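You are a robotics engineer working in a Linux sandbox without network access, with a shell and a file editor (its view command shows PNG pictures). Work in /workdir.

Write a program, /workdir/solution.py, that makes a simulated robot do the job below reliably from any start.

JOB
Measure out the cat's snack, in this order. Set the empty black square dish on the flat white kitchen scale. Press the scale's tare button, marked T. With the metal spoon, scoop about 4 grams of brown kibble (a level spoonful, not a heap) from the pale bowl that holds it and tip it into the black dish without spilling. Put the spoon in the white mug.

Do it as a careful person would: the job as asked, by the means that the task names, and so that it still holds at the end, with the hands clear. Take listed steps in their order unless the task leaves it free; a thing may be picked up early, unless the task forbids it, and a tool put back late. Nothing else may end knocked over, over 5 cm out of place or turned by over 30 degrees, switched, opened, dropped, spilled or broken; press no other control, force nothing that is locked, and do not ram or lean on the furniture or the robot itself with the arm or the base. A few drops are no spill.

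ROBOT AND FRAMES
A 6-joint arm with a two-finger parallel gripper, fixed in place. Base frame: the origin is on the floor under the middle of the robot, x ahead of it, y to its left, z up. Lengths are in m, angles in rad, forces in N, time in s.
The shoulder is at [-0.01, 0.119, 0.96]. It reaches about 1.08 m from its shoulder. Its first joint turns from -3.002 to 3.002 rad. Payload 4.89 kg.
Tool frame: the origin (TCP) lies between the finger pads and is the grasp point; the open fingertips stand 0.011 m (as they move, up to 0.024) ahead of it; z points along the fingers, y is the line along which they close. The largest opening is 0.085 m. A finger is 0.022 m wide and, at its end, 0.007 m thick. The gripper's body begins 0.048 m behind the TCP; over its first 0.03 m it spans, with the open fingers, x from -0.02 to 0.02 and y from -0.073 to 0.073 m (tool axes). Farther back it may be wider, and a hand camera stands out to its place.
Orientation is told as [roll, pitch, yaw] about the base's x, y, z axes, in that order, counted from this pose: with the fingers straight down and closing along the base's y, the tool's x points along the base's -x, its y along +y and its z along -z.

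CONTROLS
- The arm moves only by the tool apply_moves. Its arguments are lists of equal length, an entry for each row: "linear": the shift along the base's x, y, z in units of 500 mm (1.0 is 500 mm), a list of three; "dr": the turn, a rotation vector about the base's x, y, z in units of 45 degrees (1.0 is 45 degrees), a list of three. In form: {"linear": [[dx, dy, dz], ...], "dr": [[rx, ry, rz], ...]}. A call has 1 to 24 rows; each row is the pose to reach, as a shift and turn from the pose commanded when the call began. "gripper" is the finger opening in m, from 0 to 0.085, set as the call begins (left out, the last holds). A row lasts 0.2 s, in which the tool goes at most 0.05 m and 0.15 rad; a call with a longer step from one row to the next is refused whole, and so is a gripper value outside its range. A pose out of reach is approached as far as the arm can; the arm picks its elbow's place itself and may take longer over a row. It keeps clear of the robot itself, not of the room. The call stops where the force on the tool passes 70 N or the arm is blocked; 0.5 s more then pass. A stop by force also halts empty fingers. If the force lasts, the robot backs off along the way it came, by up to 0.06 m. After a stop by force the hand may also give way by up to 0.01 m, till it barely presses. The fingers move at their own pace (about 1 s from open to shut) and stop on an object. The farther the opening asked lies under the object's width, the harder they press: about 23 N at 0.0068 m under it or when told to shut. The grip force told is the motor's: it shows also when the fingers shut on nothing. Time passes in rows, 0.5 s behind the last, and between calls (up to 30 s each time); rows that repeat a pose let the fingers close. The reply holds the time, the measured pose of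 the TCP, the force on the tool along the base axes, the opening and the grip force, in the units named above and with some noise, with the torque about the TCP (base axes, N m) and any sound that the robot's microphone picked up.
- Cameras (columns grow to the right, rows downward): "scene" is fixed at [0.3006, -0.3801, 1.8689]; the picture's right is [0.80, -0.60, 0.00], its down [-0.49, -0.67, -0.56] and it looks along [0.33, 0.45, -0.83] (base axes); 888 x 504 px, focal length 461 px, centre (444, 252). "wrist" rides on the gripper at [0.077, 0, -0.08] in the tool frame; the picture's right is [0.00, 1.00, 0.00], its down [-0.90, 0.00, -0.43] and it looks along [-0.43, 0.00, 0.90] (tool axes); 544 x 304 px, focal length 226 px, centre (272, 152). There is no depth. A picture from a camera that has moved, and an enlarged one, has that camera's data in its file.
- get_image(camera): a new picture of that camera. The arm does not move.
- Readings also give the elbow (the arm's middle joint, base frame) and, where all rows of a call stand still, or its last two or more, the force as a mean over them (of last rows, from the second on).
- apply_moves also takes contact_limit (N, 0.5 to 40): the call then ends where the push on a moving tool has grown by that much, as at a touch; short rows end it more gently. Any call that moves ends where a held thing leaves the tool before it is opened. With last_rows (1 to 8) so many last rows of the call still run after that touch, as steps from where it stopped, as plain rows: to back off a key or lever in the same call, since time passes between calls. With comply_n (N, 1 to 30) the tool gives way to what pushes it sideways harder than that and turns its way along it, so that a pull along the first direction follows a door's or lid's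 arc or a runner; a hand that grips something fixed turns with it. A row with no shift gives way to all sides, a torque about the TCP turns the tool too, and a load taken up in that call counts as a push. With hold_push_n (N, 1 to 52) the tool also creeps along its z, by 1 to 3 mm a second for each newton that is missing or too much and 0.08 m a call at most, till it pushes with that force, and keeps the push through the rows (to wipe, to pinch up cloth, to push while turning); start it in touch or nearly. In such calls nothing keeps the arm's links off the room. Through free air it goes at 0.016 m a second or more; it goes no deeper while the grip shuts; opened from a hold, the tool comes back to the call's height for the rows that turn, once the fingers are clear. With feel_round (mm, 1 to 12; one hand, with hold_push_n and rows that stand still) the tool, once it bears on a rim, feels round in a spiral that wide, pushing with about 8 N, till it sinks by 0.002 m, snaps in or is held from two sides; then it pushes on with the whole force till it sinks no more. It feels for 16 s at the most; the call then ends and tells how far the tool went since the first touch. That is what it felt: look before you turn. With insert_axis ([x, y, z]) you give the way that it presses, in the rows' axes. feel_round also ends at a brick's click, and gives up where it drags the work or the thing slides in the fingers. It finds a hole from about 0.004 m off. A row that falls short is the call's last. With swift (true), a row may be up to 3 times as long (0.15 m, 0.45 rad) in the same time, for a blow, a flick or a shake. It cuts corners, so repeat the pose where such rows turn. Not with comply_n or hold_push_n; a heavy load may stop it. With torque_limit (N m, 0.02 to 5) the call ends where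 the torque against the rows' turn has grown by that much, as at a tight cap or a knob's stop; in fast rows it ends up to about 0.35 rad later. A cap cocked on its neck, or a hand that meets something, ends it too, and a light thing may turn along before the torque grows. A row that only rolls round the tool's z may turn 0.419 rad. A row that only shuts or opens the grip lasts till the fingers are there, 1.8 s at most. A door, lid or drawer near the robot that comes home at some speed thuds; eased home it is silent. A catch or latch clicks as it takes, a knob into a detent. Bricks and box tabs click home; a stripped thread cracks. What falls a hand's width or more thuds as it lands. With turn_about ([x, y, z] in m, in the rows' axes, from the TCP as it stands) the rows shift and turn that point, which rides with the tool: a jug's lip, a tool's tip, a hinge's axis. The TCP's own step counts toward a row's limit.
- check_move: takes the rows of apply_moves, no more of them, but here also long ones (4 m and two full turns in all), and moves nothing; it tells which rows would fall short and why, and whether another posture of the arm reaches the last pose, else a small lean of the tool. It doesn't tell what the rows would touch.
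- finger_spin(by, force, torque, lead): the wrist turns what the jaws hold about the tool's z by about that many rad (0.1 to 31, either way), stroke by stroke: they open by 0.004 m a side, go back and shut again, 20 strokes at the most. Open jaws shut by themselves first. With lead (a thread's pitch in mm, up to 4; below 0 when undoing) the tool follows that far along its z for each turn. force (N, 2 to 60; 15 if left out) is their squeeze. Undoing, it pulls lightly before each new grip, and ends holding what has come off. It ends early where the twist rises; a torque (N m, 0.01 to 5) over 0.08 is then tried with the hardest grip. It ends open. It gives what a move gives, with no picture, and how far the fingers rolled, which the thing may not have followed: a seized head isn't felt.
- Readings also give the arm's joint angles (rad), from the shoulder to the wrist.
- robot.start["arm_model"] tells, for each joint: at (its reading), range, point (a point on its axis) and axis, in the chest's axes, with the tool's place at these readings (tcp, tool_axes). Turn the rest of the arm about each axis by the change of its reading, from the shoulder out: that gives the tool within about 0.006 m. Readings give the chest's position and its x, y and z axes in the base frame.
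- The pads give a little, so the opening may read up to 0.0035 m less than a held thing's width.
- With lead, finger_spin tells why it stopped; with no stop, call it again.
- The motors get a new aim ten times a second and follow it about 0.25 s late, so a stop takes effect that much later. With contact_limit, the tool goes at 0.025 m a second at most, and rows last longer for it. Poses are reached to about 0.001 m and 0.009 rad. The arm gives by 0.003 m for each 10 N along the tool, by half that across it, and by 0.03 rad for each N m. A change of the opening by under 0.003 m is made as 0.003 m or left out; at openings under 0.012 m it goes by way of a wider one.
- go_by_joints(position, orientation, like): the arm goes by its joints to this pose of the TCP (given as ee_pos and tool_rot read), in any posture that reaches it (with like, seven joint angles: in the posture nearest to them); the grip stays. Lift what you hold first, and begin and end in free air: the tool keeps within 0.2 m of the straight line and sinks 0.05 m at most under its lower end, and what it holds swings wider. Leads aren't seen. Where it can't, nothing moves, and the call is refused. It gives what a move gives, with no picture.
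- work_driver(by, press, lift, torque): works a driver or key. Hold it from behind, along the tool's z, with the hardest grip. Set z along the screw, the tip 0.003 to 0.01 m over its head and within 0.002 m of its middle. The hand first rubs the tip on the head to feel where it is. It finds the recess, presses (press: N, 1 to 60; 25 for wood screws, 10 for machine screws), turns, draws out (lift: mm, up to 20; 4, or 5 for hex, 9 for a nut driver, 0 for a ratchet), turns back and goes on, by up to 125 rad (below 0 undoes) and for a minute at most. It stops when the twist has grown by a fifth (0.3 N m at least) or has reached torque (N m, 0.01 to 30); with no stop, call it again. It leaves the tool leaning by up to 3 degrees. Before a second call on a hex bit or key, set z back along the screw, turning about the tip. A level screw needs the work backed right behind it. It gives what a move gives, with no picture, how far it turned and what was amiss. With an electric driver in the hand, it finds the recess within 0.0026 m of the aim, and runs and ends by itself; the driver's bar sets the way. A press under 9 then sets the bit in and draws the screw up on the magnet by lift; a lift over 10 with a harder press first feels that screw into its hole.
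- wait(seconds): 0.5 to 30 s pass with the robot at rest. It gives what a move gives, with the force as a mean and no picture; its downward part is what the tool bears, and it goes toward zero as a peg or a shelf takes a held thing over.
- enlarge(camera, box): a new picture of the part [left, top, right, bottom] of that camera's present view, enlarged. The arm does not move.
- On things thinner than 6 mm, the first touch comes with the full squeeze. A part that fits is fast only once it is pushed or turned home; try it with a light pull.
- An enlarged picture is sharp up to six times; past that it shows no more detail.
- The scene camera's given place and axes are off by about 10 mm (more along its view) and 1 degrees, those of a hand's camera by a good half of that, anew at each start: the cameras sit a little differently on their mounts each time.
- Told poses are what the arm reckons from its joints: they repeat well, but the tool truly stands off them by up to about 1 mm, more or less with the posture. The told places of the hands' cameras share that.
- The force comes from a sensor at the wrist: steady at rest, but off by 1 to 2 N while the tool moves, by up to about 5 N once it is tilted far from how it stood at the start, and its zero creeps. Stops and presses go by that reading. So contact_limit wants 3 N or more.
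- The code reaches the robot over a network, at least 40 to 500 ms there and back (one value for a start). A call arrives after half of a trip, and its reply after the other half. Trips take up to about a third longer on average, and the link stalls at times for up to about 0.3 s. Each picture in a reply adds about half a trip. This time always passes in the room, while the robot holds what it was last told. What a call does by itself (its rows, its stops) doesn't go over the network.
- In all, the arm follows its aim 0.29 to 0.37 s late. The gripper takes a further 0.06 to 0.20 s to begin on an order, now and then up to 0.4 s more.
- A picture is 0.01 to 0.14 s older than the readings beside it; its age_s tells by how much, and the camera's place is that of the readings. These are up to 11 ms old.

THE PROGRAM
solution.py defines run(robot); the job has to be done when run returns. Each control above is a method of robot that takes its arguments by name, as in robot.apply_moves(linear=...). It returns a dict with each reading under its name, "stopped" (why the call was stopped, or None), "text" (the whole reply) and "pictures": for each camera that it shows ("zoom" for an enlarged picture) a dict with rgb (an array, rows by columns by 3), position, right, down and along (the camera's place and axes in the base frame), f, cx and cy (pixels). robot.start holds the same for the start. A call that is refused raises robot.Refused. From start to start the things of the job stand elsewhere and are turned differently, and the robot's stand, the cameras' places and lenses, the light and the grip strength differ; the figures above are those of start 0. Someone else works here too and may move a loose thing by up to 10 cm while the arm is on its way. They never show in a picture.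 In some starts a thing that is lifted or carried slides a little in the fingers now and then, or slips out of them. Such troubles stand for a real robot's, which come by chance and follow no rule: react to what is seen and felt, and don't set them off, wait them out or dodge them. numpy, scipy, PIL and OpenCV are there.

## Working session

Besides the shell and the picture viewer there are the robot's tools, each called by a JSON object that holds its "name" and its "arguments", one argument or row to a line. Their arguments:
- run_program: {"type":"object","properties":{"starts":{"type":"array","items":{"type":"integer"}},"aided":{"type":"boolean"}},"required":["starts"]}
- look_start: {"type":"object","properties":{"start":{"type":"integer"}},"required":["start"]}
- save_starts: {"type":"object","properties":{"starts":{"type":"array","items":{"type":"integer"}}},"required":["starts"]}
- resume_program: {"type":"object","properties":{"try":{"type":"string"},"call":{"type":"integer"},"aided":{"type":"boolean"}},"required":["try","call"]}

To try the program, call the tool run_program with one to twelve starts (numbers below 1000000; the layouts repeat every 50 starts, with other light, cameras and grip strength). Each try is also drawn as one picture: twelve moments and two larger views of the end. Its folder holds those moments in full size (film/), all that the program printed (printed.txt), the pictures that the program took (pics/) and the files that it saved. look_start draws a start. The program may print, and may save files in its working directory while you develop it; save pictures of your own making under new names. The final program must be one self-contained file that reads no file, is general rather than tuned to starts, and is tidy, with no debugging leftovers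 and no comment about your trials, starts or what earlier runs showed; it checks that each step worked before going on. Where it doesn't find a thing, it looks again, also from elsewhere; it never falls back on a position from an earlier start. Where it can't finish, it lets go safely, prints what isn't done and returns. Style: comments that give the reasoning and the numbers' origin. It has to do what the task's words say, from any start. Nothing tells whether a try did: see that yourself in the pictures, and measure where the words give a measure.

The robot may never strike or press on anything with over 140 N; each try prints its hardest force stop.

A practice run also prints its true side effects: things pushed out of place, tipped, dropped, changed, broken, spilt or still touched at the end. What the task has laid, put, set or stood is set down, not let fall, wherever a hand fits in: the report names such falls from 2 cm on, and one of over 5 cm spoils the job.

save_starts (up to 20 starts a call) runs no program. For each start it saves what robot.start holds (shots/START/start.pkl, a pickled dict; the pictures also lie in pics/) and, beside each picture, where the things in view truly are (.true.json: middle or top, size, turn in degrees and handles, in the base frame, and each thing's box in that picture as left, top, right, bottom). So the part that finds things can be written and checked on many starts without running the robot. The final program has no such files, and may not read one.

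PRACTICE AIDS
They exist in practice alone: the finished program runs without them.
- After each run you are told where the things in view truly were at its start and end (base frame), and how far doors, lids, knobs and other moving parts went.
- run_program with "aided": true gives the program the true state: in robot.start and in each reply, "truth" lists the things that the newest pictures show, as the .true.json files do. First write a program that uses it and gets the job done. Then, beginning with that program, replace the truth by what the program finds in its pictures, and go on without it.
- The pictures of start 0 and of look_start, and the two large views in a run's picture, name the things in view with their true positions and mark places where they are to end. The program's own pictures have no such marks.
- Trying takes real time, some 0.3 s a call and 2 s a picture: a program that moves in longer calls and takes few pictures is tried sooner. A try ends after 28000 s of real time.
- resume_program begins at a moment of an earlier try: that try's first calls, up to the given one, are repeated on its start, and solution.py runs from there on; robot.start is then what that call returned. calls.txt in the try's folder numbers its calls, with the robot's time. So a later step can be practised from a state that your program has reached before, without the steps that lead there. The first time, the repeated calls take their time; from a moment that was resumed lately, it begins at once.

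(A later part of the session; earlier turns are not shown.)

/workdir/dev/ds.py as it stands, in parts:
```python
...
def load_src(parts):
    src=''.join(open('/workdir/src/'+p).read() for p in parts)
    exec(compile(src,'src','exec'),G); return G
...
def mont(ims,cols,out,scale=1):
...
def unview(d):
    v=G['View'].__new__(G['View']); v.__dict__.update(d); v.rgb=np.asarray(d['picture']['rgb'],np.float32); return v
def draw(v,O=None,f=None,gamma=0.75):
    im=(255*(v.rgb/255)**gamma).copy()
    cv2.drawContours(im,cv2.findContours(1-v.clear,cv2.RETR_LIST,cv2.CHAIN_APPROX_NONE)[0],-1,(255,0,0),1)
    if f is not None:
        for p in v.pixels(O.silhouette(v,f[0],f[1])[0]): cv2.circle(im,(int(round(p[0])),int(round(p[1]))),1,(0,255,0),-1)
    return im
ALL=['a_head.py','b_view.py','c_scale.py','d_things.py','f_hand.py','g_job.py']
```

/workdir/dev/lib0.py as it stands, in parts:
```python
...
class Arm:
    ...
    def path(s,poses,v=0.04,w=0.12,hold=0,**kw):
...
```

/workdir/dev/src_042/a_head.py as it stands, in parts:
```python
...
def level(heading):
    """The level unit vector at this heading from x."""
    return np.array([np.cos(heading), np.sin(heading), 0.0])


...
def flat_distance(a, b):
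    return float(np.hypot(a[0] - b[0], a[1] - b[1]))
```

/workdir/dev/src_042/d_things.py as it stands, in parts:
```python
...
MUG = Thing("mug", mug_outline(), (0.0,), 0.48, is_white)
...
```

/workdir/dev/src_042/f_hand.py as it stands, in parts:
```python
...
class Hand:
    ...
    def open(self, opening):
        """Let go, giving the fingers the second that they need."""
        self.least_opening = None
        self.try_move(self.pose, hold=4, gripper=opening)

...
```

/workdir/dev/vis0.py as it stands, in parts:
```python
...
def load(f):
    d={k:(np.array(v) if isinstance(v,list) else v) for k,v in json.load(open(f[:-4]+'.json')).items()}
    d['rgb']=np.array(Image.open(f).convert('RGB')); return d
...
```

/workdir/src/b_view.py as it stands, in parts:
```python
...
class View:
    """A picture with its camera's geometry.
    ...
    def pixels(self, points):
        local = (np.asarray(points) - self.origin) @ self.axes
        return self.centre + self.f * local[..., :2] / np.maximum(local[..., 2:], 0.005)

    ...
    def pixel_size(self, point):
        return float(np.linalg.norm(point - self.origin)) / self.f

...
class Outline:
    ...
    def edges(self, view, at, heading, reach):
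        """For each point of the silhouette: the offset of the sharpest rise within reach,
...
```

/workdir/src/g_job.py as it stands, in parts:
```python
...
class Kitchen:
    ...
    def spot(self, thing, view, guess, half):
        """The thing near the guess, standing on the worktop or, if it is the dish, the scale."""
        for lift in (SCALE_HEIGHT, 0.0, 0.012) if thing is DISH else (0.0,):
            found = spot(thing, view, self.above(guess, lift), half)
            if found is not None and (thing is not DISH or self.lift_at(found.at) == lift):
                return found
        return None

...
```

```bash
cd /workdir && grep -h "spot mug 0.02" runs/*/trace.txt | grep -v " s0\.[5-9]"; cat dev/replay.py; sed -n 300,385p src/g_job.py
```

```text
 345.4 spot mug 0.02 -> None
 289.3 spot mug 0.02 -> None
 342.0 spot mug 0.02 -> None
 399.4 spot mug 0.02 -> (0.8733 0.3391 0.9103 h-0.0 s0.49)
"""Replay a plain try's saved pictures through the source, with an ideal arm."""
import sys,glob,json,re; sys.path.insert(0,'dev')
from ds import *
from PIL import Image
g=load_src(ALL); globals().update(g)
def pic(f):
    d={k:(np.array(v) if isinstance(v,list) else v) for k,v in json.load(open(f[:-4]+'.json')).items()}
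    d['rgb']=np.asarray(Image.open(f).convert('RGB')); return d
class Fake:
    class Refused(Exception): pass
    def __init__(s,run):
        s.files=sorted(glob.glob(run+'/pics/*.png'))[2:]
        w=pic(run+'/pics/000_wrist.png'); s.axes=told_axes(w)@CAMERA_AXES.T; s.at=w['position']-s.axes@CAMERA_AT
        s.op=0.085; s.h=np.pi; s.n=0
        s.start=dict(s.reply(),pictures=dict(wrist=w,scene=pic(run+'/pics/000_scene.png')))
    def reply(s,stopped=None):
        side=np.cross(UP,s.axes[:,1]); s.h+=wrapped(np.arctan2(side[1],side[0])-s.h)
        return {'ee_pos':s.at.copy(),'tool_rot':Rotation.from_matrix(s.axes@tool_axes(np.pi).T).as_euler('xyz'),'opening':s.op,'joint angles':[0.2,0,0,0,0,0,np.pi+0.2-s.h],'stopped':stopped}
    def apply_moves(s,linear,dr,gripper=None,**k):
        s.n+=1
        s.at=s.at+0.5*np.array(linear[-1]); s.axes=Rotation.from_rotvec(np.array(dr[-1])*45*DEG).as_matrix()@s.axes
        if gripper is not None: s.op=max(gripper,0.003)
        print(s.n,'move',s.at.round(3),round(s.h/DEG),gripper,k); return s.reply()
    def get_image(s,camera):
        s.n+=1; f=s.files.pop(0); p=pic(f); print(s.n,f[-13:],(p['position']-told_axes(p)@CAMERA_AXES.T@CAMERA_AT).round(3)); return dict(pictures={camera:p})
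    def enlarge(s,camera,box): return s.get_image('zoom')
if __name__=='__main__':
    r=Fake(sys.argv[1]); job=Job(r); job.get_bearings()
    print('facing',job.hand.facing/DEG,job.scale,job.hand.mount,job.last_seen)
    job.place_dish()
    @staticmethod
    def dish_pose(foot, heading):
        """The pinch on a wall of a dish standing there, the pads reaching 0.03 down it."""
        wall = foot + (DISH_HALF - 0.0015) * level(heading - np.pi / 2)
        return Pose(wall + (DISH_HEIGHT - 0.03 + FINGER_REACH) * UP, heading, 0.0)

    def pinch_dish(self, dish, bowl):
        """The dish is wider than the grip, so take the wall that faces the robot."""
        def merit(heading):
            gap = flat_distance(self.dish_pose(dish.at, heading).at, bowl.at) - BOWL_RADIUS
            return np.cos(heading - STROKE + 10 * DEG) - 50 * max(0.04 - gap, 0.0)

        heading = self.hand.nearest_heading(max(dish.heading + np.arange(4) * np.pi / 2, key=merit))
        heading = min(heading, 300 * DEG)
        self.travel(shifted(self.dish_pose(dish.at, heading), 0.045 * UP), gripper=0.026)
        dish = self.confirm(DISH, dish)
        if self.hand.touches(self.dish_pose(dish.at, heading), limit=4, step=0.005):
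            raise Setback("a finger met the dish's rim")
        if not self.hand.shut_on(0.0012, 0.008):         # the wall is 3 mm thick
            raise Setback("the fingers missed the dish")
        return dish._replace(heading=heading)

    def carry_dish(self, dish, bowl):
        """Carry it low, so that a slip does no harm: just over the scale, or the bowl."""
        pan, heading = self.on_scale(PAN_AT), STROKE + self.scale.heading
        path = [dish.at, pan]
        if flat_distance(dish.at, pan) > 0.08:
            path[1:1] = [np.array([min(at[0], self.front + LANE), at[1], at[2]]) for at in path]
        nearest = min(flat_distance(point, bowl.at) for a, b in zip(path, path[1:])
                      for point in np.linspace(a, b, 20))
        over_bowl = nearest < BOWL_RADIUS + DISH_REACH + 0.008
        height = 0.012 + (BOWL_HEIGHT if over_bowl else SCALE_HEIGHT)
        self.hand.move(self.dish_pose(self.above(dish.at, height), dish.heading), step=0.012)
        self.note(DISH, pan)
        self.hand.move(*(self.dish_pose(self.above(at, height), heading) for at in path[1:]),
                       step=0.025)
        if not self.scale_stands(self.hand.look()):
            pan, heading = self.on_scale(PAN_AT), STROKE + self.scale.heading
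            self.hand.move(self.dish_pose(self.above(pan, height), heading), step=0.025)
        if not self.hand.touches(self.dish_pose(self.above(pan, -0.005), heading)):
            raise Setback("the dish met nothing to stand on")
        self.hand.open(0.026)
        self.hand.rise(0.06, step=0.02)

    # The tare

    def tare(self):
        """Press T with the shut fingertips, harder each time, until the display shows 0."""
        for force in (8, 14, 24, 40):
            button = self.on_scale(BUTTON_AT) + (BUTTON_HEIGHT + FINGER_REACH) * UP
            over = Pose(button + 0.012 * UP, np.pi, 0.0)
            self.travel(shifted(over, 0.04 * UP), gripper=0.0)
            self.hand.move(over, step=0.02)
            if not self.scale_stands(self.hand.look()):
                raise Setback("the scale is not where it was")
            # The arm gives 0.3 mm to the newton, and the button travels 2 mm.
            self.hand.touches(over._replace(at=button - (0.006 + 0.0003 * force) * UP), force)
            self.hand.move(shifted(over, 0.04 * UP), step=0.02)
            if self.weigh() == 0:
                self.done.add(STEPS[1])
                return
        raise Trouble("the scale did not tare")

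    # The spoon

    def take_spoon_off_worktop(self):
        found, seat = self.locate(SPOON), HeldSpoon(self.hand, EDGE_GRIP)
        self.travel(Pose(self.above(found.at, 0.14), np.pi, 0.0), gripper=0.024)
        # Where the wrist's stop leaves the fingers a few degrees off, they square the
        # spoon up as they shut.
        heading = self.hand.nearest_heading(found.heading)

        def over(spoon, height):
            pinch = spoon.at + (SPOON_LENGTH / 2 - EDGE_GRIP.length) * level(spoon.heading)
            tip = pinch + EDGE_GRIP.length * level(heading) + (CUP_HEIGHT + height) * UP
            return seat.pose(tip, heading, 0.0)

        self.travel(over(found, 0.11))
        if self.hand.touches(over(found, 0.025), limit=6, step=0.005):
            raise Setback("something stands in the way of the spoon")
        found = self.confirm(SPOON, found)
        # The handle is only 3 mm thick, so the fingertips have to rest on the worktop.
        self.hand.move(over(found, 0.007), step=0.01)
        touched = self.hand.touches(over(found, -0.006))
        if not touched or self.hand.at[2] > over(found, 0.0025).at[2]:
            raise Setback("the fingers did not reach the worktop beside the spoon")
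```

```bash
cd /workdir && grep -l "spot mug 0.02 -> None" runs/*/trace.txt; for f in $(grep -l "spot mug 0.02 -> None" runs/*/trace.txt); do echo == $f; grep -B3 -A12 "spot mug 0.02 -> None" $f | cut -c1-200; done; cat dev/trace.py | head -80
```

```text
runs/029_start22/trace.txt
runs/029_start23/trace.txt
runs/029_start24/trace.txt
== runs/029_start22/trace.txt
 337.2 spot bowl 0.13 -> (0.6760 0.0923 0.9104 h0.0 s0.91)
 337.2 seat err 0.9 slide [ 0.1 -0.1  0.5] open 0.0112 True
 342.4 seat err 0.9 slide [ 0.3 -0.   0.3] open 0.0112 True
 345.4 spot mug 0.02 -> None
 357.7    stop: stopped in row 20: touch [0.6759 0.2933 0.9365] [ 2.7  0.2 -0.3]
 360.8 free_hand -> None
 365.3 spot dish 0.15 -> (0.7181 -0.2600 0.9284 h0.0 s1.00)
 367.6 scale_stands -> True
 367.6 read_display -> 4
 371.1 spot bowl 0.15 -> (0.6758 0.0917 0.9104 h0.0 s1.00)
 374.8 spot mug 0.15 -> (0.8739 0.3394 0.9104 h-0.0 s0.78)
 376.8 spot mug 0.04 -> (0.8741 0.3398 0.9104 h-0.0 s0.80)
 384.2 propped None None
 384.2 take_spoon_off_bowl -> False
 388.2 spot spoon 0.15 -> (0.6767 0.2671 0.9104 h271.2 s1.00)
 389.6 spot spoon 0.04 -> (0.6767 0.2670 0.9104 h271.2 s1.00)
== runs/029_start23/trace.txt
 281.3 spot bowl 0.13 -> (0.6102 0.1237 0.9105 h-0.0 s0.99)
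 281.3 seat err 1.4 slide [-0.5 -0.1 -0.1] open 0.0112 True
 286.5 seat err 1.4 slide [-0.3 -0.1 -0.3] open 0.0112 True
 289.3 spot mug 0.02 -> None
 301.4    stop: stopped in row 20: touch [0.6108 0.3247 0.9365] [-0.8  0.3 -1.3]
 304.7 free_hand -> None
 309.4 spot dish 0.15 -> (0.6665 -0.2592 0.9285 h0.1 s1.00)
 311.7 scale_stands -> True
 311.7 read_display -> 4
 315.6 spot bowl 0.15 -> (0.6099 0.1232 0.9105 h-0.0 s1.00)
 319.0 spot mug 0.15 -> (0.8242 0.3409 0.9105 h0.0 s0.74)
 321.9 spot mug 0.04 -> (0.8243 0.3411 0.9105 h0.0 s0.79)
 329.0 propped None None
 329.0 take_spoon_off_bowl -> False
 333.2 spot spoon 0.15 -> (0.6092 0.2994 0.9105 h269.8 s1.00)
 334.6 spot spoon 0.04 -> (0.6096 0.2993 0.9105 h269.6 s1.00)
== runs/029_start24/trace.txt
 334.0 spot bowl 0.13 -> (0.6200 0.1205 0.9097 h-0.0 s0.84)
 334.0 seat err 0.5 slide [-1.   0.4  0.3] open 0.0112 True
 339.0 seat err 0.5 slide [-0.7  0.5  0.1] open 0.0112 True
 342.0 spot mug 0.02 -> None
 354.1    stop: stopped in row 20: touch [0.6199 0.3205 0.9359] [-2.  -0.4  1.7]
 357.5 free_hand -> None
 362.2 spot dish 0.15 -> (0.6664 -0.2592 0.9277 h-0.2 s1.00)
 364.4 scale_stands -> True
 364.4 read_display -> 4
 368.1 spot bowl 0.15 -> (0.6197 0.1200 0.9097 h0.0 s0.99)
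 371.5 spot mug 0.15 -> (0.8241 0.3411 0.9097 h-0.0 s0.65)
 373.5 spot mug 0.04 -> (0.8241 0.3410 0.9097 h0.0 s0.73)
 380.6 propped None None
 380.6 take_spoon_off_bowl -> False
 384.5 spot spoon 0.15 -> (0.6197 0.2964 0.9097 h269.9 s0.99)
 385.9 spot spoon 0.04 -> (0.6196 0.2963 0.9097 h269.9 s1.00)


# ---- development tracing (not part of the final program)
import pickle as _pk, traceback as _tb
_LOG = []
_T = [0.0]; _J = []
def _short(x):
    if isinstance(x, Found): return "(%.4f %.4f %.4f h%.1f s%.2f)" % (*x.at, x.heading / DEG, x.score)
    if isinstance(x, np.ndarray): return str(x.round(4).tolist())
    return str(x)
_run0, _note0, _count0, _meas0 = run, Hand._note, count_pieces, HeldSpoon.measure
_F = open("trace.txt", "w")
def _p(*a): print("%6.1f" % _T[0], *a, file=_F, flush=True)
def _note1(self, reply):
    _T[0] = reply["t"]
    if reply.get("stopped"): _p("   stop:", reply["stopped"][:90].replace("the force on the tool changed by as much as was asked; the commanded po", "touch"), np.round(reply["ee_pos"], 4), np.round(reply["contact_force"], 1))
    _note0(self, reply); _J.append((reply["t"], reply["joint angles"], reply["elbow"], self.at.copy()))
Hand._note = _note1
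def _count1(v):
    n = _count0(v); _LOG.append(dict(tag="count", n=n, views=[dict(v.__dict__, rgb=None)])); _N.append(n); return n
_N = []
count_pieces = _count1
def _meas1(self):
    ok = _meas0(self); _p("seat err %.1f slide" % (1e3 * (self.height_error or 0)), (1e3 * self.slide).round(1), "open %.4f" % self.hand.opening, ok and self.firm, "" if ok else "NOFIT")
    _LOG.append(dict(tag="seat", view=dict(self.own(_V[0]).__dict__, rgb=None), err=self.height_error)); return ok
_V = [None]; _view0 = Hand._view
def _view1(self, *a): _V[0] = _view0(self, *a); return _V[0]
Hand._view = _view1
HeldSpoon.measure = _meas1
_shows0 = handle_shows
def handle_shows(view, mug):
    r = _shows0(view, mug); _LOG.append(dict(tag="mouth", view=dict(view.__dict__, rgb=None))); _p("handle shows", r); return r
def _wrap(cls, name):
    f = getattr(cls, name)
    def g(self, *a, **k):
        r = f(self, *a, **k)
        if name == "spot": _LOG.append(dict(tag="spot", thing=a[0].name, view=dict(a[1].__dict__, rgb=None), guess=a[2], half=a[3], found=r and tuple(r)))
        _p(name, *[x.name if isinstance(x, Thing) else _short(x) for x in a if isinstance(x, (Thing, float))], "->", _short(r))
        if name == "get_bearings": _p(self.hand.mount.round(4), "facing %.1f" % (self.hand.facing / DEG), _short(self.scale), {k: [_short(x) for x in v] for k, v in self.last_seen.items()})
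        if name == "shut_on": _p("  opening", self.opening, self.at)
        return r
    setattr(cls, name, g)
for _n in ("spot", "confirm", "read_display", "scale_stands", "get_bearings"): _wrap(Kitchen, _n)
_bip0 = bowl_in_place
def bowl_in_place(view, at):
    r = _bip0(view, at); _p("bowl in place", _short(r))
    if r is None or r.score < 0.62: _LOG.append(dict(tag="bip", view=dict(view.__dict__, rgb=None), at=at))
    return r
_prop0 = spot_propped_spoon
def spot_propped_spoon(views, centre):
    r = _prop0(views, centre); _LOG.append(dict(tag="prop", views=[dict(v.__dict__, rgb=None) for v in views], centre=centre, found=r and tuple(r))); _p("propped", _short(r), r and round(r.pitch / DEG, 1)); return r
for _n in ("take_spoon_off_bowl", "regrip", "scoop", "tare", "put_spoon_in_mug", "free_hand"): _wrap(Job, _n)
_wrap(Hand, "shut_on")
def run(robot):
    try: _run0(robot)
    finally:
        print("counts", _N); _pk.dump(_J, open("joints.pkl", "wb")); _pk.dump(_LOG, open("log.pkl", "wb"))
_snack0 = Job.check_snack
def _snack1(self):
    d = self.place_of(DISH)
    v = self.hand.look_closely(np.array([d + (x, y, 0.005) for x in (-0.05, 0.05) for y in (-0.05, 0.05)]))
    _LOG.append(dict(tag="dish", view=dict(v.__dict__, rgb=None), at=d))
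    _snack0(self)
Job.check_snack = _snack1
```

```bash
cd /workdir && cat src/b_view.py
```

```text
# ---------------------------------------------------------------------------------------
# Pictures

def told_axes(picture):
    return np.column_stack([picture["right"], picture["down"], picture["along"]])


def told_from(picture, heading):
    """The picture with its camera's pose told in a frame that is turned by this heading."""
    return {**picture, **{key: np.asarray(picture[key]) @ turned(heading)
                          for key in ("position", "right", "down", "along")}}


class View:
    """A picture with its camera's geometry.

    `mount` corrects the told camera pose: a shift and a rotation vector in the camera's
    own axes.
    """

    def __init__(self, picture, mount):
        told = told_axes(picture)
        self.picture = picture
        self.origin = np.asarray(picture["position"]) + told @ mount[:3]
        self.axes = told @ Rotation.from_rotvec(mount[3:]).as_matrix()
        self.f = picture["f"]
        self.centre = np.array([picture["cx"], picture["cy"]]) - 0.5
        self.rgb = np.asarray(picture["rgb"], np.float32)
        self.clear = np.ones(self.rgb.shape[:2], np.uint8)

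    def remounted(self, mount):
        """The same picture, with another correction of the camera's pose."""
        other = View(self.picture, mount)
        other.clear = self.clear
        return other

    def hide(self, points):
        """Count what lies behind the hull of these points as out of sight."""
        hull = cv2.convexHull(np.round(self.pixels(points)).astype(np.int32))
        cv2.fillConvexPoly(self.clear, hull, 0)

    def pixels(self, points):
        local = (np.asarray(points) - self.origin) @ self.axes
        return self.centre + self.f * local[..., :2] / np.maximum(local[..., 2:], 0.005)

    def rays(self, pixels):
        slopes = (np.asarray(pixels) - self.centre) / self.f
        return np.concatenate([slopes, np.ones_like(slopes[..., :1])], -1) @ self.axes.T

    def on_plane(self, pixels, z):
        """Where the rays through these pixels meet the level plane at height z."""
        rays = self.rays(pixels)
        return self.origin + rays * ((z - self.origin[2]) / rays[..., 2])[..., None]

    def colours(self, points):
        """The colours at a 2-D array of points, and which of the points are in sight."""
        uv = self.pixels(points).astype(np.float32)
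        rgb = cv2.remap(self.rgb, uv, None, cv2.INTER_LINEAR, borderMode=cv2.BORDER_REPLICATE)
        return rgb, cv2.remap(self.clear, uv, None, cv2.INTER_NEAREST) > 0

    def pixel_size(self, point):
        return float(np.linalg.norm(point - self.origin)) / self.f

    def in_frame(self, origin, axes):
        """The same picture, for points that are given in another frame."""
        other = copy.copy(self)
        other.origin, other.axes = (self.origin - origin) @ axes, axes.T @ self.axes
        return other


def level_grid(centre, half, step):
    """Points of a level square about the centre: rows run along x, columns along y."""
    n = int(round(half / step))
    offsets = np.arange(-n, n + 1) * step
    return np.stack(np.broadcast_arrays(centre[0] + offsets[:, None],
                                        centre[1] + offsets[None, :], centre[2]), -1)


def grey(rgb):
    return rgb.mean(-1)


# Colour features are logarithms, so that exposure and colour cast only add a constant,
# which drops out of every comparison between a thing and what surrounds it. The added
# 10 grey levels keep the grain of dark parts small.

def brightness(rgb):
    return np.log(grey(rgb) + 10)


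def warmth(rgb):
    """Red over blue: about 0 for steel and china, 0.4 for the wood, over 1 for kibble."""
    return np.log(rgb[..., 0] + 10) - np.log(rgb[..., 2] + 10)


def greenness(rgb):
    """About 0.13 for the scale's display, and near 0 for wood and for white."""
    logs = np.log(rgb + 10)
    return logs[..., 1] - (logs[..., 0] + logs[..., 2]) / 2


def room_heading(views, near):
    """The heading of the room's axis that lies within 45 degrees of `near`.

    Most long edges (worktop, cupboards, floorboards) are level and run along an axis.
    Each votes, by its length, for the heading that it would have as a level line.
    """
    trials = near + np.arange(-45, 45, 0.1) * DEG
    votes = np.zeros(len(trials))
    for view in views:
        lines = cv2.createLineSegmentDetector().detect(grey(view.rgb).astype(np.uint8))[0]
        for ends in [] if lines is None else lines.reshape(-1, 2, 2):
            length = np.linalg.norm(ends[1] - ends[0])
            if length > 25:                      # pixels; from there on, good to 1.5 degrees
                along = np.cross(np.cross(*view.rays(ends)), UP)
                off = wrapped(trials - np.arctan2(along[1], along[0]), np.pi / 2)
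                votes += length * np.exp(-0.5 * (off / (1.5 * DEG)) ** 2)
    if not votes.any():
        raise Trouble("the run of the worktop could not be made out")
    return trials[votes.argmax()]


# A found thing: the middle of its foot, its heading, the share of its visible outline
# that the picture bears out, and its pitch if it does not lie level.
Found = namedtuple("Found", "at heading score pitch", defaults=[0.0])


class Outline:
    """A thing's outline seen from above, to be fitted to the edges in a picture.

    `rings` are (inset, height) pairs: the outline, drawn in by so much, at that height;
    the first is the rim. `feature` is a colour feature that rises by at least `step`
    along the normals. For a shiny thing, a step in brightness either way counts too.
    """

    def __init__(self, points, normals, rings, feature, step, shiny=False):
        flat = np.zeros(len(points))
        self.normals = np.column_stack([normals, flat])
        self.rings = np.array([np.column_stack([points - inset * normals, flat + height])
                               for inset, height in rings])
        self.feature, self.step, self.shiny = feature, step, shiny

    def search(self, view, centre, half, headings=(0.0,), count=6):
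        """Fits at the likeliest places within `half` of the centre, the best first.

        The rim is slid over a level picture of the feature's slopes. The slopes are
        capped, so that many faint edges that agree outvote a single strong one.
        """
        cell, rim = 0.002, self.rings[0]
        margin = int(np.linalg.norm(rim[:, :2], axis=1).max() / cell) + 2
        grid = level_grid(centre + rim[:, 2].mean() * UP, half + margin * cell, cell)
        rgb, seen = view.colours(grid)
        slopes = np.array([3 * ndimage.gaussian_filter(self.feature(rgb), 1.2, order=order)
                           for order in ((1, 0), (0, 1))]) * seen
        slopes /= np.maximum(np.hypot(*slopes), self.step)
        votes = []
        for heading in headings:
            kernels = np.zeros((2 * margin + 1, 2 * margin + 1, 2), np.float32)
            cells = np.round((rim @ turned(heading).T)[:, :2] / cell).astype(int) + margin
            np.add.at(kernels, tuple(cells.T), (self.normals @ turned(heading).T)[:, :2])
            votes.append(sum(cv2.filter2D(slopes[i], -1, kernels[..., i]) for i in (0, 1)))
        votes = np.array(votes)[:, margin:-margin, margin:-margin]
        best = votes.max(0)
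        peaks = np.argwhere(best == ndimage.maximum_filter(best, 9))
        fits = [self.fit(view, np.append(grid[row + margin, column + margin, :2], centre[2]),
                         headings[votes[:, row, column].argmax()])
                for row, column in peaks[np.argsort(-best[tuple(peaks.T)])[:count]]]
        return sorted(fits, key=lambda found: -found.score)

    def silhouette(self, view, at, heading):
        """Points and normals of the outline, each on the ring that shows outermost."""
        normals = self.normals @ turned(heading).T
        rings = at + self.rings @ turned(heading).T
        outermost = outward_slope(view, rings, normals).argmax(0)
        return rings[outermost, np.arange(len(normals))], normals

    def edges(self, view, at, heading, reach):
        """For each point of the silhouette: the offset of the sharpest rise within reach,
        whether that rise is high enough, and whether the point is in sight."""
        points, normals = self.silhouette(view, at, heading)
        blur = max(view.pixel_size(at), reach / 8)
        offsets = np.arange(-reach - 3 * blur, reach + 3 * blur, blur / 4)
        rgb, seen = view.colours(points[:, None] + normals[:, None] * offsets[:, None])
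        # Scaled so that a sharp step gives its own height.
        rise, brighter = (10 * ndimage.gaussian_filter1d(feature(rgb), 4, order=1, mode="nearest")
                          for feature in (self.feature, brightness))
        rise += 0.5 * self.shiny * np.abs(brighter)
        rise[:, np.abs(offsets) > reach] = -np.inf
        # A logarithm rises fastest on an edge's dark side, so the plain colours place it.
        change = ndimage.gaussian_filter1d(rgb, 4, axis=1, order=1, mode="nearest")
        near = np.abs(offsets - offsets[rise.argmax(1), None]) <= 1.5 * blur
        steepest = (np.linalg.norm(change, axis=-1) * near).argmax(1)
        return (points, normals, offsets[steepest], rise.max(1) > self.step,
                seen[:, np.abs(offsets) < min(reach, 0.003)].all(1))

    def fit(self, view, at, heading, reaches=(0.006, 0.004, 0.003), lifted=False):
        """Pull the outline onto the picture's edges, looking less far each round.

        For a `lifted` thing the height is fitted, by its size, in place of the heading.
        """
        at = np.array(at, float)
        for reach in reaches:
            points, normals, offsets, sharp, seen = self.edges(view, at, heading, reach)
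            use = sharp & seen
            if use.sum() < 0.3 * len(use):
                return Found(at, heading, 0.0)
            third = (outward_slope(view, points, normals) if lifted
                     else np.cross(points - at, normals)[:, 2])
            design = np.column_stack([normals[:, :2], third])[use]
            change = robust_solution(design, offsets[use], reach / 5)
            at += change * (1, 1, lifted)
            heading += 0.0 if lifted else change[2]
        return Found(at, heading, self.score(view, at, heading))

    def fit_in_space(self, views, at, heading, pitch):
        """Fit the height and the pitch as well, which takes views from several places."""
        origin = np.zeros(3)
        for reach in (0.014, 0.01, 0.007, 0.005, 0.003, 0.003):
            axes, rows = spoon_axes(heading, pitch), []
            for view in views:
                own = view.in_frame(at, axes)
                points, normals, offsets, sharp, seen = self.edges(own, origin, 0.0, reach)
                slope = outward_slope(own, points, normals)
                rows.append(np.column_stack([normals[:, :2], slope, np.cross(points, normals)[:, 2],
                                             -slope * points[:, 0], offsets])[sharp & seen])
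            rows = np.vstack(rows)
            change = robust_solution(rows[:, :5], rows[:, 5], reach / 5, prior=1e-4)
            at, heading, pitch = at + axes @ change[:3], heading + change[3], pitch + change[4]
        axes = spoon_axes(heading, pitch)
        score = np.mean([self.score(view.in_frame(at, axes), origin, 0.0) for view in views])
        return Found(at, heading, score, pitch)

    def score(self, view, at, heading):
        _, _, offsets, sharp, seen = self.edges(view, at, heading, 0.004)
        near = np.abs(offsets) < 0.001 + view.pixel_size(at)
        return (sharp & seen & near).sum() / max(seen.sum(), 0.6 * len(seen))

    def contrast(self, view, found, inset, drop=0.0):
        """Brightness and warmth inside the rim, less those 8 mm outside the silhouette."""
        points, normals = self.silhouette(view, found.at, found.heading)
        inside = found.at + self.rings[0] @ turned(found.heading).T - inset * normals - drop * UP
        rgb, seen = view.colours(np.array([inside, points + 0.008 * normals]))
        inner, outer = rgb[:, seen.all(0) | ~seen.all(0).any()]
        return brightness(inner) - brightness(outer), warmth(inner) - warmth(outer)


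def outward_slope(view, points, normals):
    """How far the rays to these points run along the normals for each metre of descent."""
    rays = points - view.origin
    return (rays * normals).sum(-1) / -rays[..., 2]


def robust_solution(design, values, scale, prior=1e-6):
    """Least squares in which values off by much more than `scale` hardly count."""
    solution = np.zeros(design.shape[1])
    for width in (8, 4, 2, 1, 1, 1):
        weights = 1 / (1 + ((design @ solution - values) / (width * scale)) ** 2) ** 2
        weighted = design.T * weights
        solution = np.linalg.solve(weighted @ design + prior * np.eye(len(solution)),
                                   weighted @ values)
    return solution


def rounded_box(half_x, half_y, radius, spacing):
    """Points and outward normals round a box with rounded corners (or round a circle)."""
    points, normals = [], []
    for quarter in range(4):
        out, along = level(quarter * np.pi / 2)[:2], level((quarter + 1) * np.pi / 2)[:2]
        depth, half = (half_x, half_y) if quarter % 2 == 0 else (half_y, half_x)
        count = int(2 * (half - radius) / spacing)
        for share in (np.arange(count) + 0.5) / max(count, 1):
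            points.append(out * depth + along * (half - radius) * (2 * share - 1))
            normals.append(out)
        count = int(radius * np.pi / 2 / spacing)
        for share in (np.arange(count) + 0.5) / max(count, 1):
            normal = level((quarter + share) * np.pi / 2)[:2]
            points.append(out * (depth - radius) + along * (half - radius) + normal * radius)
            normals.append(normal)
    return np.array(points), np.array(normals)
```

```bash
cd /workdir && cat dev/ds.py | head -40; cat > dev/t44.py <<'EOF'
import sys,glob,pickle; sys.path.insert(0,'dev')
from ds import *
from PIL import Image
g=load_src(ALL); globals().update(g)
rng=np.random.default_rng(0)
T=[];F=[]
for f in sorted(glob.glob('runs/0[34]*/log.pkl')):
    try: L=pickle.load(open(f,'rb'))
    except Exception as e: continue
    for e in L:
        if e['tag']=='spot' and e['thing']=='mug' and e['half']==0.02:
            v=View.__new__(View); v.__dict__.update(e['view'])
            if v.rgb is None:
                if 'picture' not in e['view']: continue
                v.rgb=np.asarray(v.picture['rgb'],np.float32)
            guess=np.array([*e['guess'][:2], e['found'][0][2] if e['found'] else 0.9105])
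            fit=MUG.outline.fit(v,guess,0.0)
            T.append((fit.score,flat_distance(fit.at,guess)))
            for k in range(30):
                a=rng.uniform(0,6.28); r=rng.uniform(0.012,0.1)
                gg=guess+r*level(a)
                ff=MUG.outline.fit(v,gg,0.0)
                if flat_distance(ff.at,gg)<0.008 and flat_distance(ff.at,guess)>0.003: F.append(ff.score)
            print(f[5:-8],'%.2f %.4f'%T[-1], e['found'] and '%.2f'%e['found'][2])
print(np.sort([t[0] for t in T])[:10]); print(len(F),np.sort(F)[-15:])
EOF
python dev/t44.py 2>&1 | tail -70
```

```text
import pickle,glob,numpy as np,cv2,sys,os
G={}
def load_src(parts):
    src=''.join(open('/workdir/src/'+p).read() for p in parts)
    exec(compile(src,'src','exec'),G); return G
def datasets():
    out={}
    for f in sorted(glob.glob('/workdir/runs/01[34]_start*/data.pkl')):
        out[int(f.split('start')[1].split('/')[0])]=pickle.load(open(f,'rb'))
    return dict(sorted(out.items()))
def truth(e,name):
    for t in e['truth']:
        if t['name']==name: return t
def mont(ims,cols,out,scale=1):
    h=max(i.shape[0] for i in ims); w=max(i.shape[1] for i in ims)
    rows=(len(ims)+cols-1)//cols
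    M=np.zeros((rows*h,cols*w,3),np.uint8)
    for k,i in enumerate(ims):
        if i.ndim==2: i=np.dstack([i]*3)
        M[k//cols*h:k//cols*h+i.shape[0],k%cols*w:k%cols*w+i.shape[1]]=np.clip(i,0,255)
    if scale!=1: M=cv2.resize(M,None,fx=scale,fy=scale,interpolation=cv2.INTER_AREA if scale<1 else cv2.INTER_CUBIC)
    cv2.imwrite('/workdir/view/'+out+'.png',M[...,::-1])
class FakeHand:
    def __init__(s,e): s.at=e['at']; s.axes=e['axes']; s.opening=e['opening']; s.held_points=None
def view(e,mount):
    return G['View'](e['pic'],mount,G['Hand'].blockers(FakeHand(e)))
def unview(d):
    v=G['View'].__new__(G['View']); v.__dict__.update(d); v.rgb=np.asarray(d['picture']['rgb'],np.float32); return v
def draw(v,O=None,f=None,gamma=0.75):
    im=(255*(v.rgb/255)**gamma).copy()
    cv2.drawContours(im,cv2.findContours(1-v.clear,cv2.RETR_LIST,cv2.CHAIN_APPROX_NONE)[0],-1,(255,0,0),1)
    if f is not None:
        for p in v.pixels(O.silhouette(v,f[0],f[1])[0]): cv2.circle(im,(int(round(p[0])),int(round(p[1]))),1,(0,255,0),-1)
    return im
ALL=['a_head.py','b_view.py','c_scale.py','d_things.py','f_hand.py','g_job.py']
030_start25 0.69 0.0009 0.69
030_start26 0.64 0.0017 0.64
030_start27 0.57 0.0016 0.56
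031_start18 0.63 0.0016 0.62
031_start21 0.60 0.0008 0.57
031_start27 0.65 0.0018 0.64
031_start3 0.68 0.0011 0.66
032_start28 0.73 0.0008 0.73
032_start29 0.58 0.0008 0.57
032_start52 0.66 0.0012 0.67
032_start64 0.57 0.0015 0.57
032_start66 0.62 0.0015 0.60
032_start67 0.53 0.0023 0.54
032_start75 0.63 0.0021 0.62
032_start76 0.56 0.0014 0.55
035_start133 0.71 0.0009 0.71
035_start183 0.58 0.0021 0.59
035_start233 0.62 0.0025 0.61
035_start33 0.57 0.0016 0.59
035_start83 0.59 0.0013 0.58
039_start133 0.69 0.0012 0.70
039_start283 0.65 0.0008 0.65
039_start333 0.52 0.0019 0.53
039_start81 0.68 0.0011 0.67
039_start86 0.68 0.0011 0.68
039_start88 0.67 0.0018 0.68
039_start89 0.61 0.0012 0.63
041_start102 0.71 0.0014 0.71
041_start117 0.69 0.0006 0.67
041_start129 0.62 0.0011 0.63
041_start130 0.72 0.0012 0.72
041_start136 0.53 0.0011 0.52
041_start138 0.56 0.0018 0.56
041_start183 0.59 0.0006 0.59
041_start383 0.52 0.0008 0.54
043_start103 0.58 0.0015 0.58
043_start104 0.66 0.0014 0.66
043_start116 0.66 0.0006 0.65
043_start118 0.61 0.0017 0.61
043_start121 0.56 0.0018 0.56
043_start125 0.56 0.0011 0.58
043_start126 0.59 0.0017 0.62
043_start127 0.54 0.0013 0.55
043_start146 0.63 0.0027 0.62
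043_start41 0.50 0.0019 0.49
043_start91 0.64 0.0011 0.63
043_start94 0.67 0.0012 0.67
[0.5        0.51515152 0.52427184 0.53       0.53271028 0.53535354
 0.55882353 0.56043956 0.5625     0.56382979]
1377 [0.4        0.40963855 0.41025641 0.41666667 0.41666667 0.41666667
 0.41666667 0.425      0.43023256 0.44166667 0.45       0.45
 0.475      0.48333333 0.48333333]
```

```bash
cd /workdir && cat > dev/t45.py <<'EOF'
import sys,glob,pickle; sys.path.insert(0,'dev')
from ds import *
g=load_src(ALL); globals().update(g)
ims=[]
for r in sys.argv[1:]:
    L=pickle.load(open(r+'/log.pkl','rb'))
    for e in L:
        if e['tag']=='spot' and e['thing']=='mug' and e['half']==0.02:
            v=unview(e['view']); f=e['found']
            im=draw(v)
            pts,n,off,sharp,seen=MUG.outline.edges(v,f[0],0.0,0.004)
            near=np.abs(off)<0.001+v.pixel_size(f[0])
            im=cv2.resize(im,None,fx=2,fy=2,interpolation=cv2.INTER_CUBIC)
            for p,s,k,nn in zip(v.pixels(pts),sharp,seen,near):
                cv2.circle(im,(int(round(2*p[0]+.5)),int(round(2*p[1]+.5))),1,(0,0,255) if not k else (0,200,0) if s and nn else (255,0,0),-1)
            ims.append(im)
mont(ims,2,'a',0.8)
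EOF
python dev/t45.py runs/043_start41 runs/041_start136 runs/043_start127 runs/041_start130
```

```text
(no output)
```

View /workdir/view/a.png

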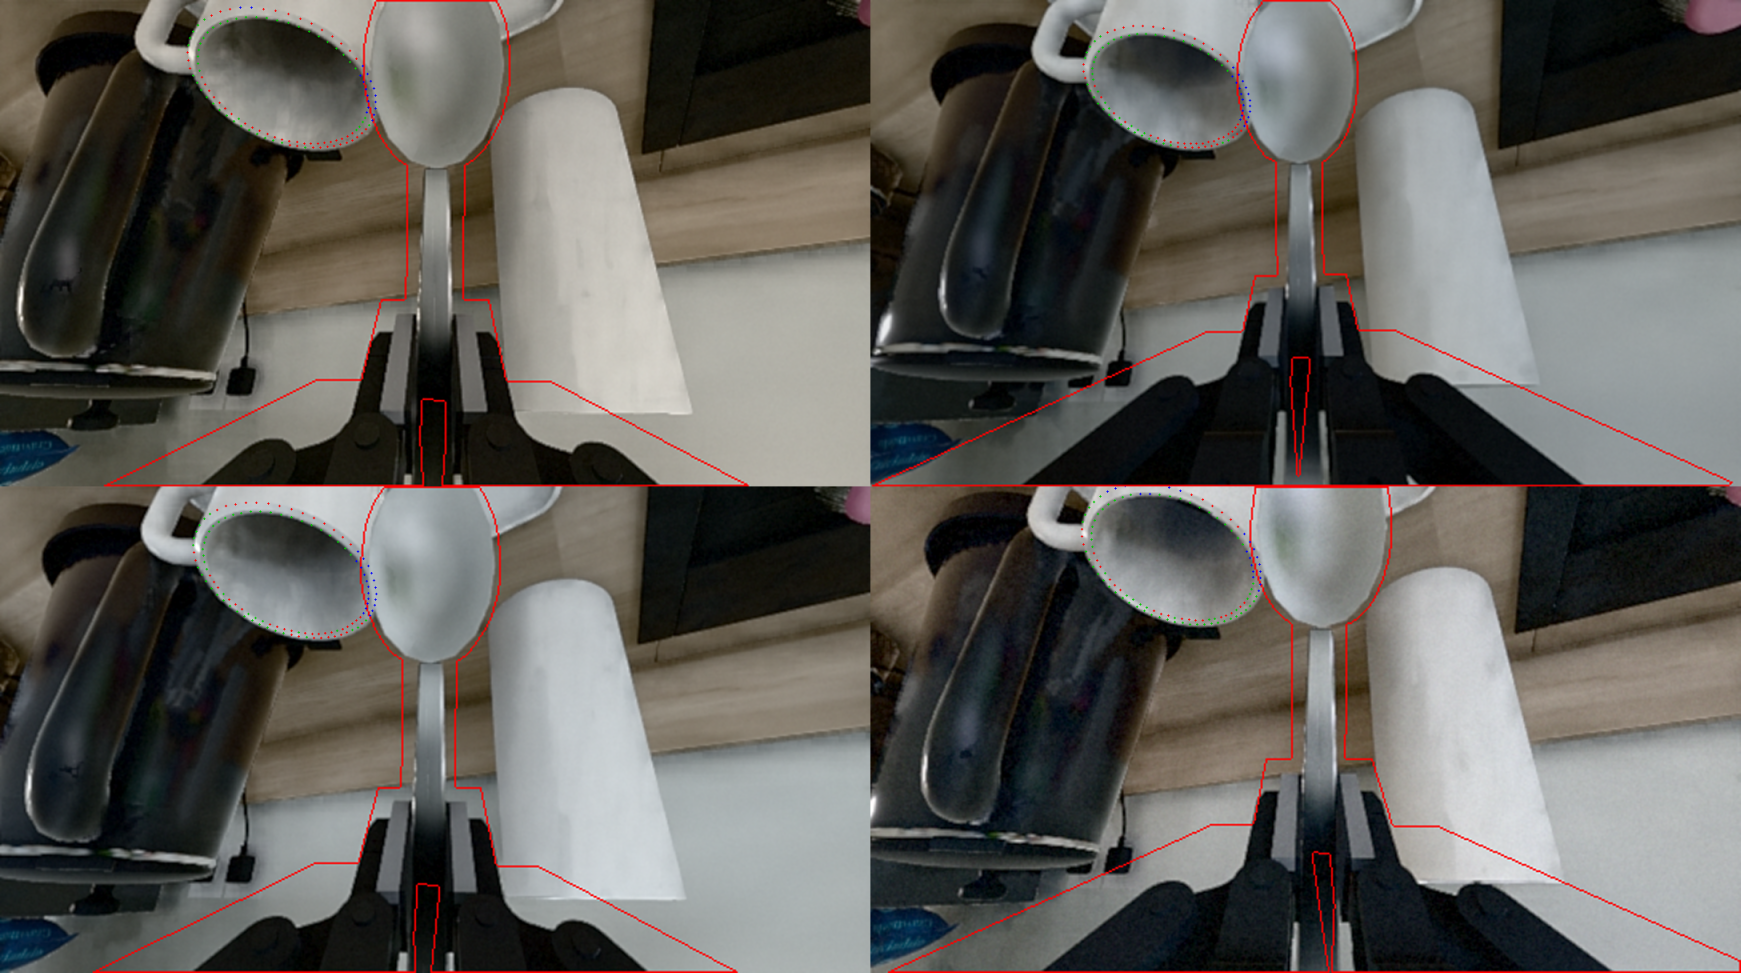

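```bash
cd /workdir && cat > dev/t46.py <<'EOF'
import sys,glob,pickle; sys.path.insert(0,'dev')
from ds import *
g=load_src(ALL); globals().update(g)
rng=np.random.default_rng(0)
T=[];F=[]
LOW=MUG._replace(least_score=0.3)
for f in sorted(glob.glob('runs/0[34]*/log.pkl')):
    try: L=pickle.load(open(f,'rb'))
    except Exception as e: continue
    for e in L:
        if e['tag']=='spot' and e['thing']=='mug' and e['half']==0.02 and e['found']:
            v=unview(e['view'])
            true=np.array(e['found'][0])
            for k in range(25):
                a=rng.uniform(0,6.28); r=rng.uniform(0.009,0.1)
                gg=true+r*level(a)
                ff=spot(LOW,v,gg,0.02)
                if ff is not None and flat_distance(ff.at,gg)<0.008: F.append((round(float(ff.score),2),round(float(flat_distance(ff.at,true)),3)))
                T.append(0)
print(len(T),len(F),sorted(F)[-25:])
EOF
time python dev/t46.py 2>&1 | tail -70
```

```text
1175 3 [(0.32, 0.065), (0.33, 0.086), (0.42, 0.095)]
real	0m26.916s
user	0m26.454s
sys	0m0.276s
```

```bash
cd /workdir && grep -H "Looking again" runs/04[123]_*/printed.txt | sed 's/runs\///; s/\/printed.txt//' ; echo; grep -B8 -A6 "219.9" runs/043_start41/trace.txt | cut -c1-220; grep -n "" runs/043_start41/calls.txt | sed -n 1,5p | cut -c1-300
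```

```text
041_start117:Looking again: the dish is not where it was.
042_start43:Looking again: the dish is not where it was.
042_start44:Looking again: the held thing slipped out.
042_start44:Looking again: the held thing slipped out.
043_start103:Looking again: the spoon is not where it was.
043_start41:Looking again: the held thing slipped out.
043_start41:Looking again: the spoon has swung down in the fingers.

 185.0 seat err 0.6 slide [0.4 0.1 0. ] open 0.0089 True 
 204.1    stop: stopped in row 9: touchs [0.6479 0.2017 0.9645] [0.2 0.9 1.1]
 211.2 shut_on 0.005 0.015 -> True
 211.2   opening 0.0092 [0.64831633 0.20764902 0.9496    ]
 211.2 seat err 1.1 slide [ 2.6 -0.   0. ] open 0.0092 True 
 214.1 regrip -> None
 215.7 bowl in place (0.6481 0.0942 0.9103 h-0.0 s0.98)
 215.7 seat err 1.1 slide [2.5 0.  0. ] open 0.0092 True 
 219.9    stop: stopped in row 8: touchs [0.6478 0.146  1.0146] [ 0.5 -0.3 -0.5]
 229.8    stop: stopped in row 20: touch [0.6485 0.2645 0.9366] [0.5 0.6 1.3]
 233.6 free_hand -> None
 238.4 spot dish 0.15 -> (0.7183 -0.2601 0.9283 h0.2 s1.00)
 243.0 spot bowl 0.15 -> (0.6480 0.0938 0.9103 h-0.0 s1.00)
 247.5 spot mug 0.15 -> (0.8746 0.3405 0.9103 h0.0 s0.78)
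 257.4 propped None None
1:1 2.5 s apply_moves
2:2 2.9 s get_image
3:3 5.9 s apply_moves
4:4 6.3 s get_image
5:5 9.3 s apply_moves
```

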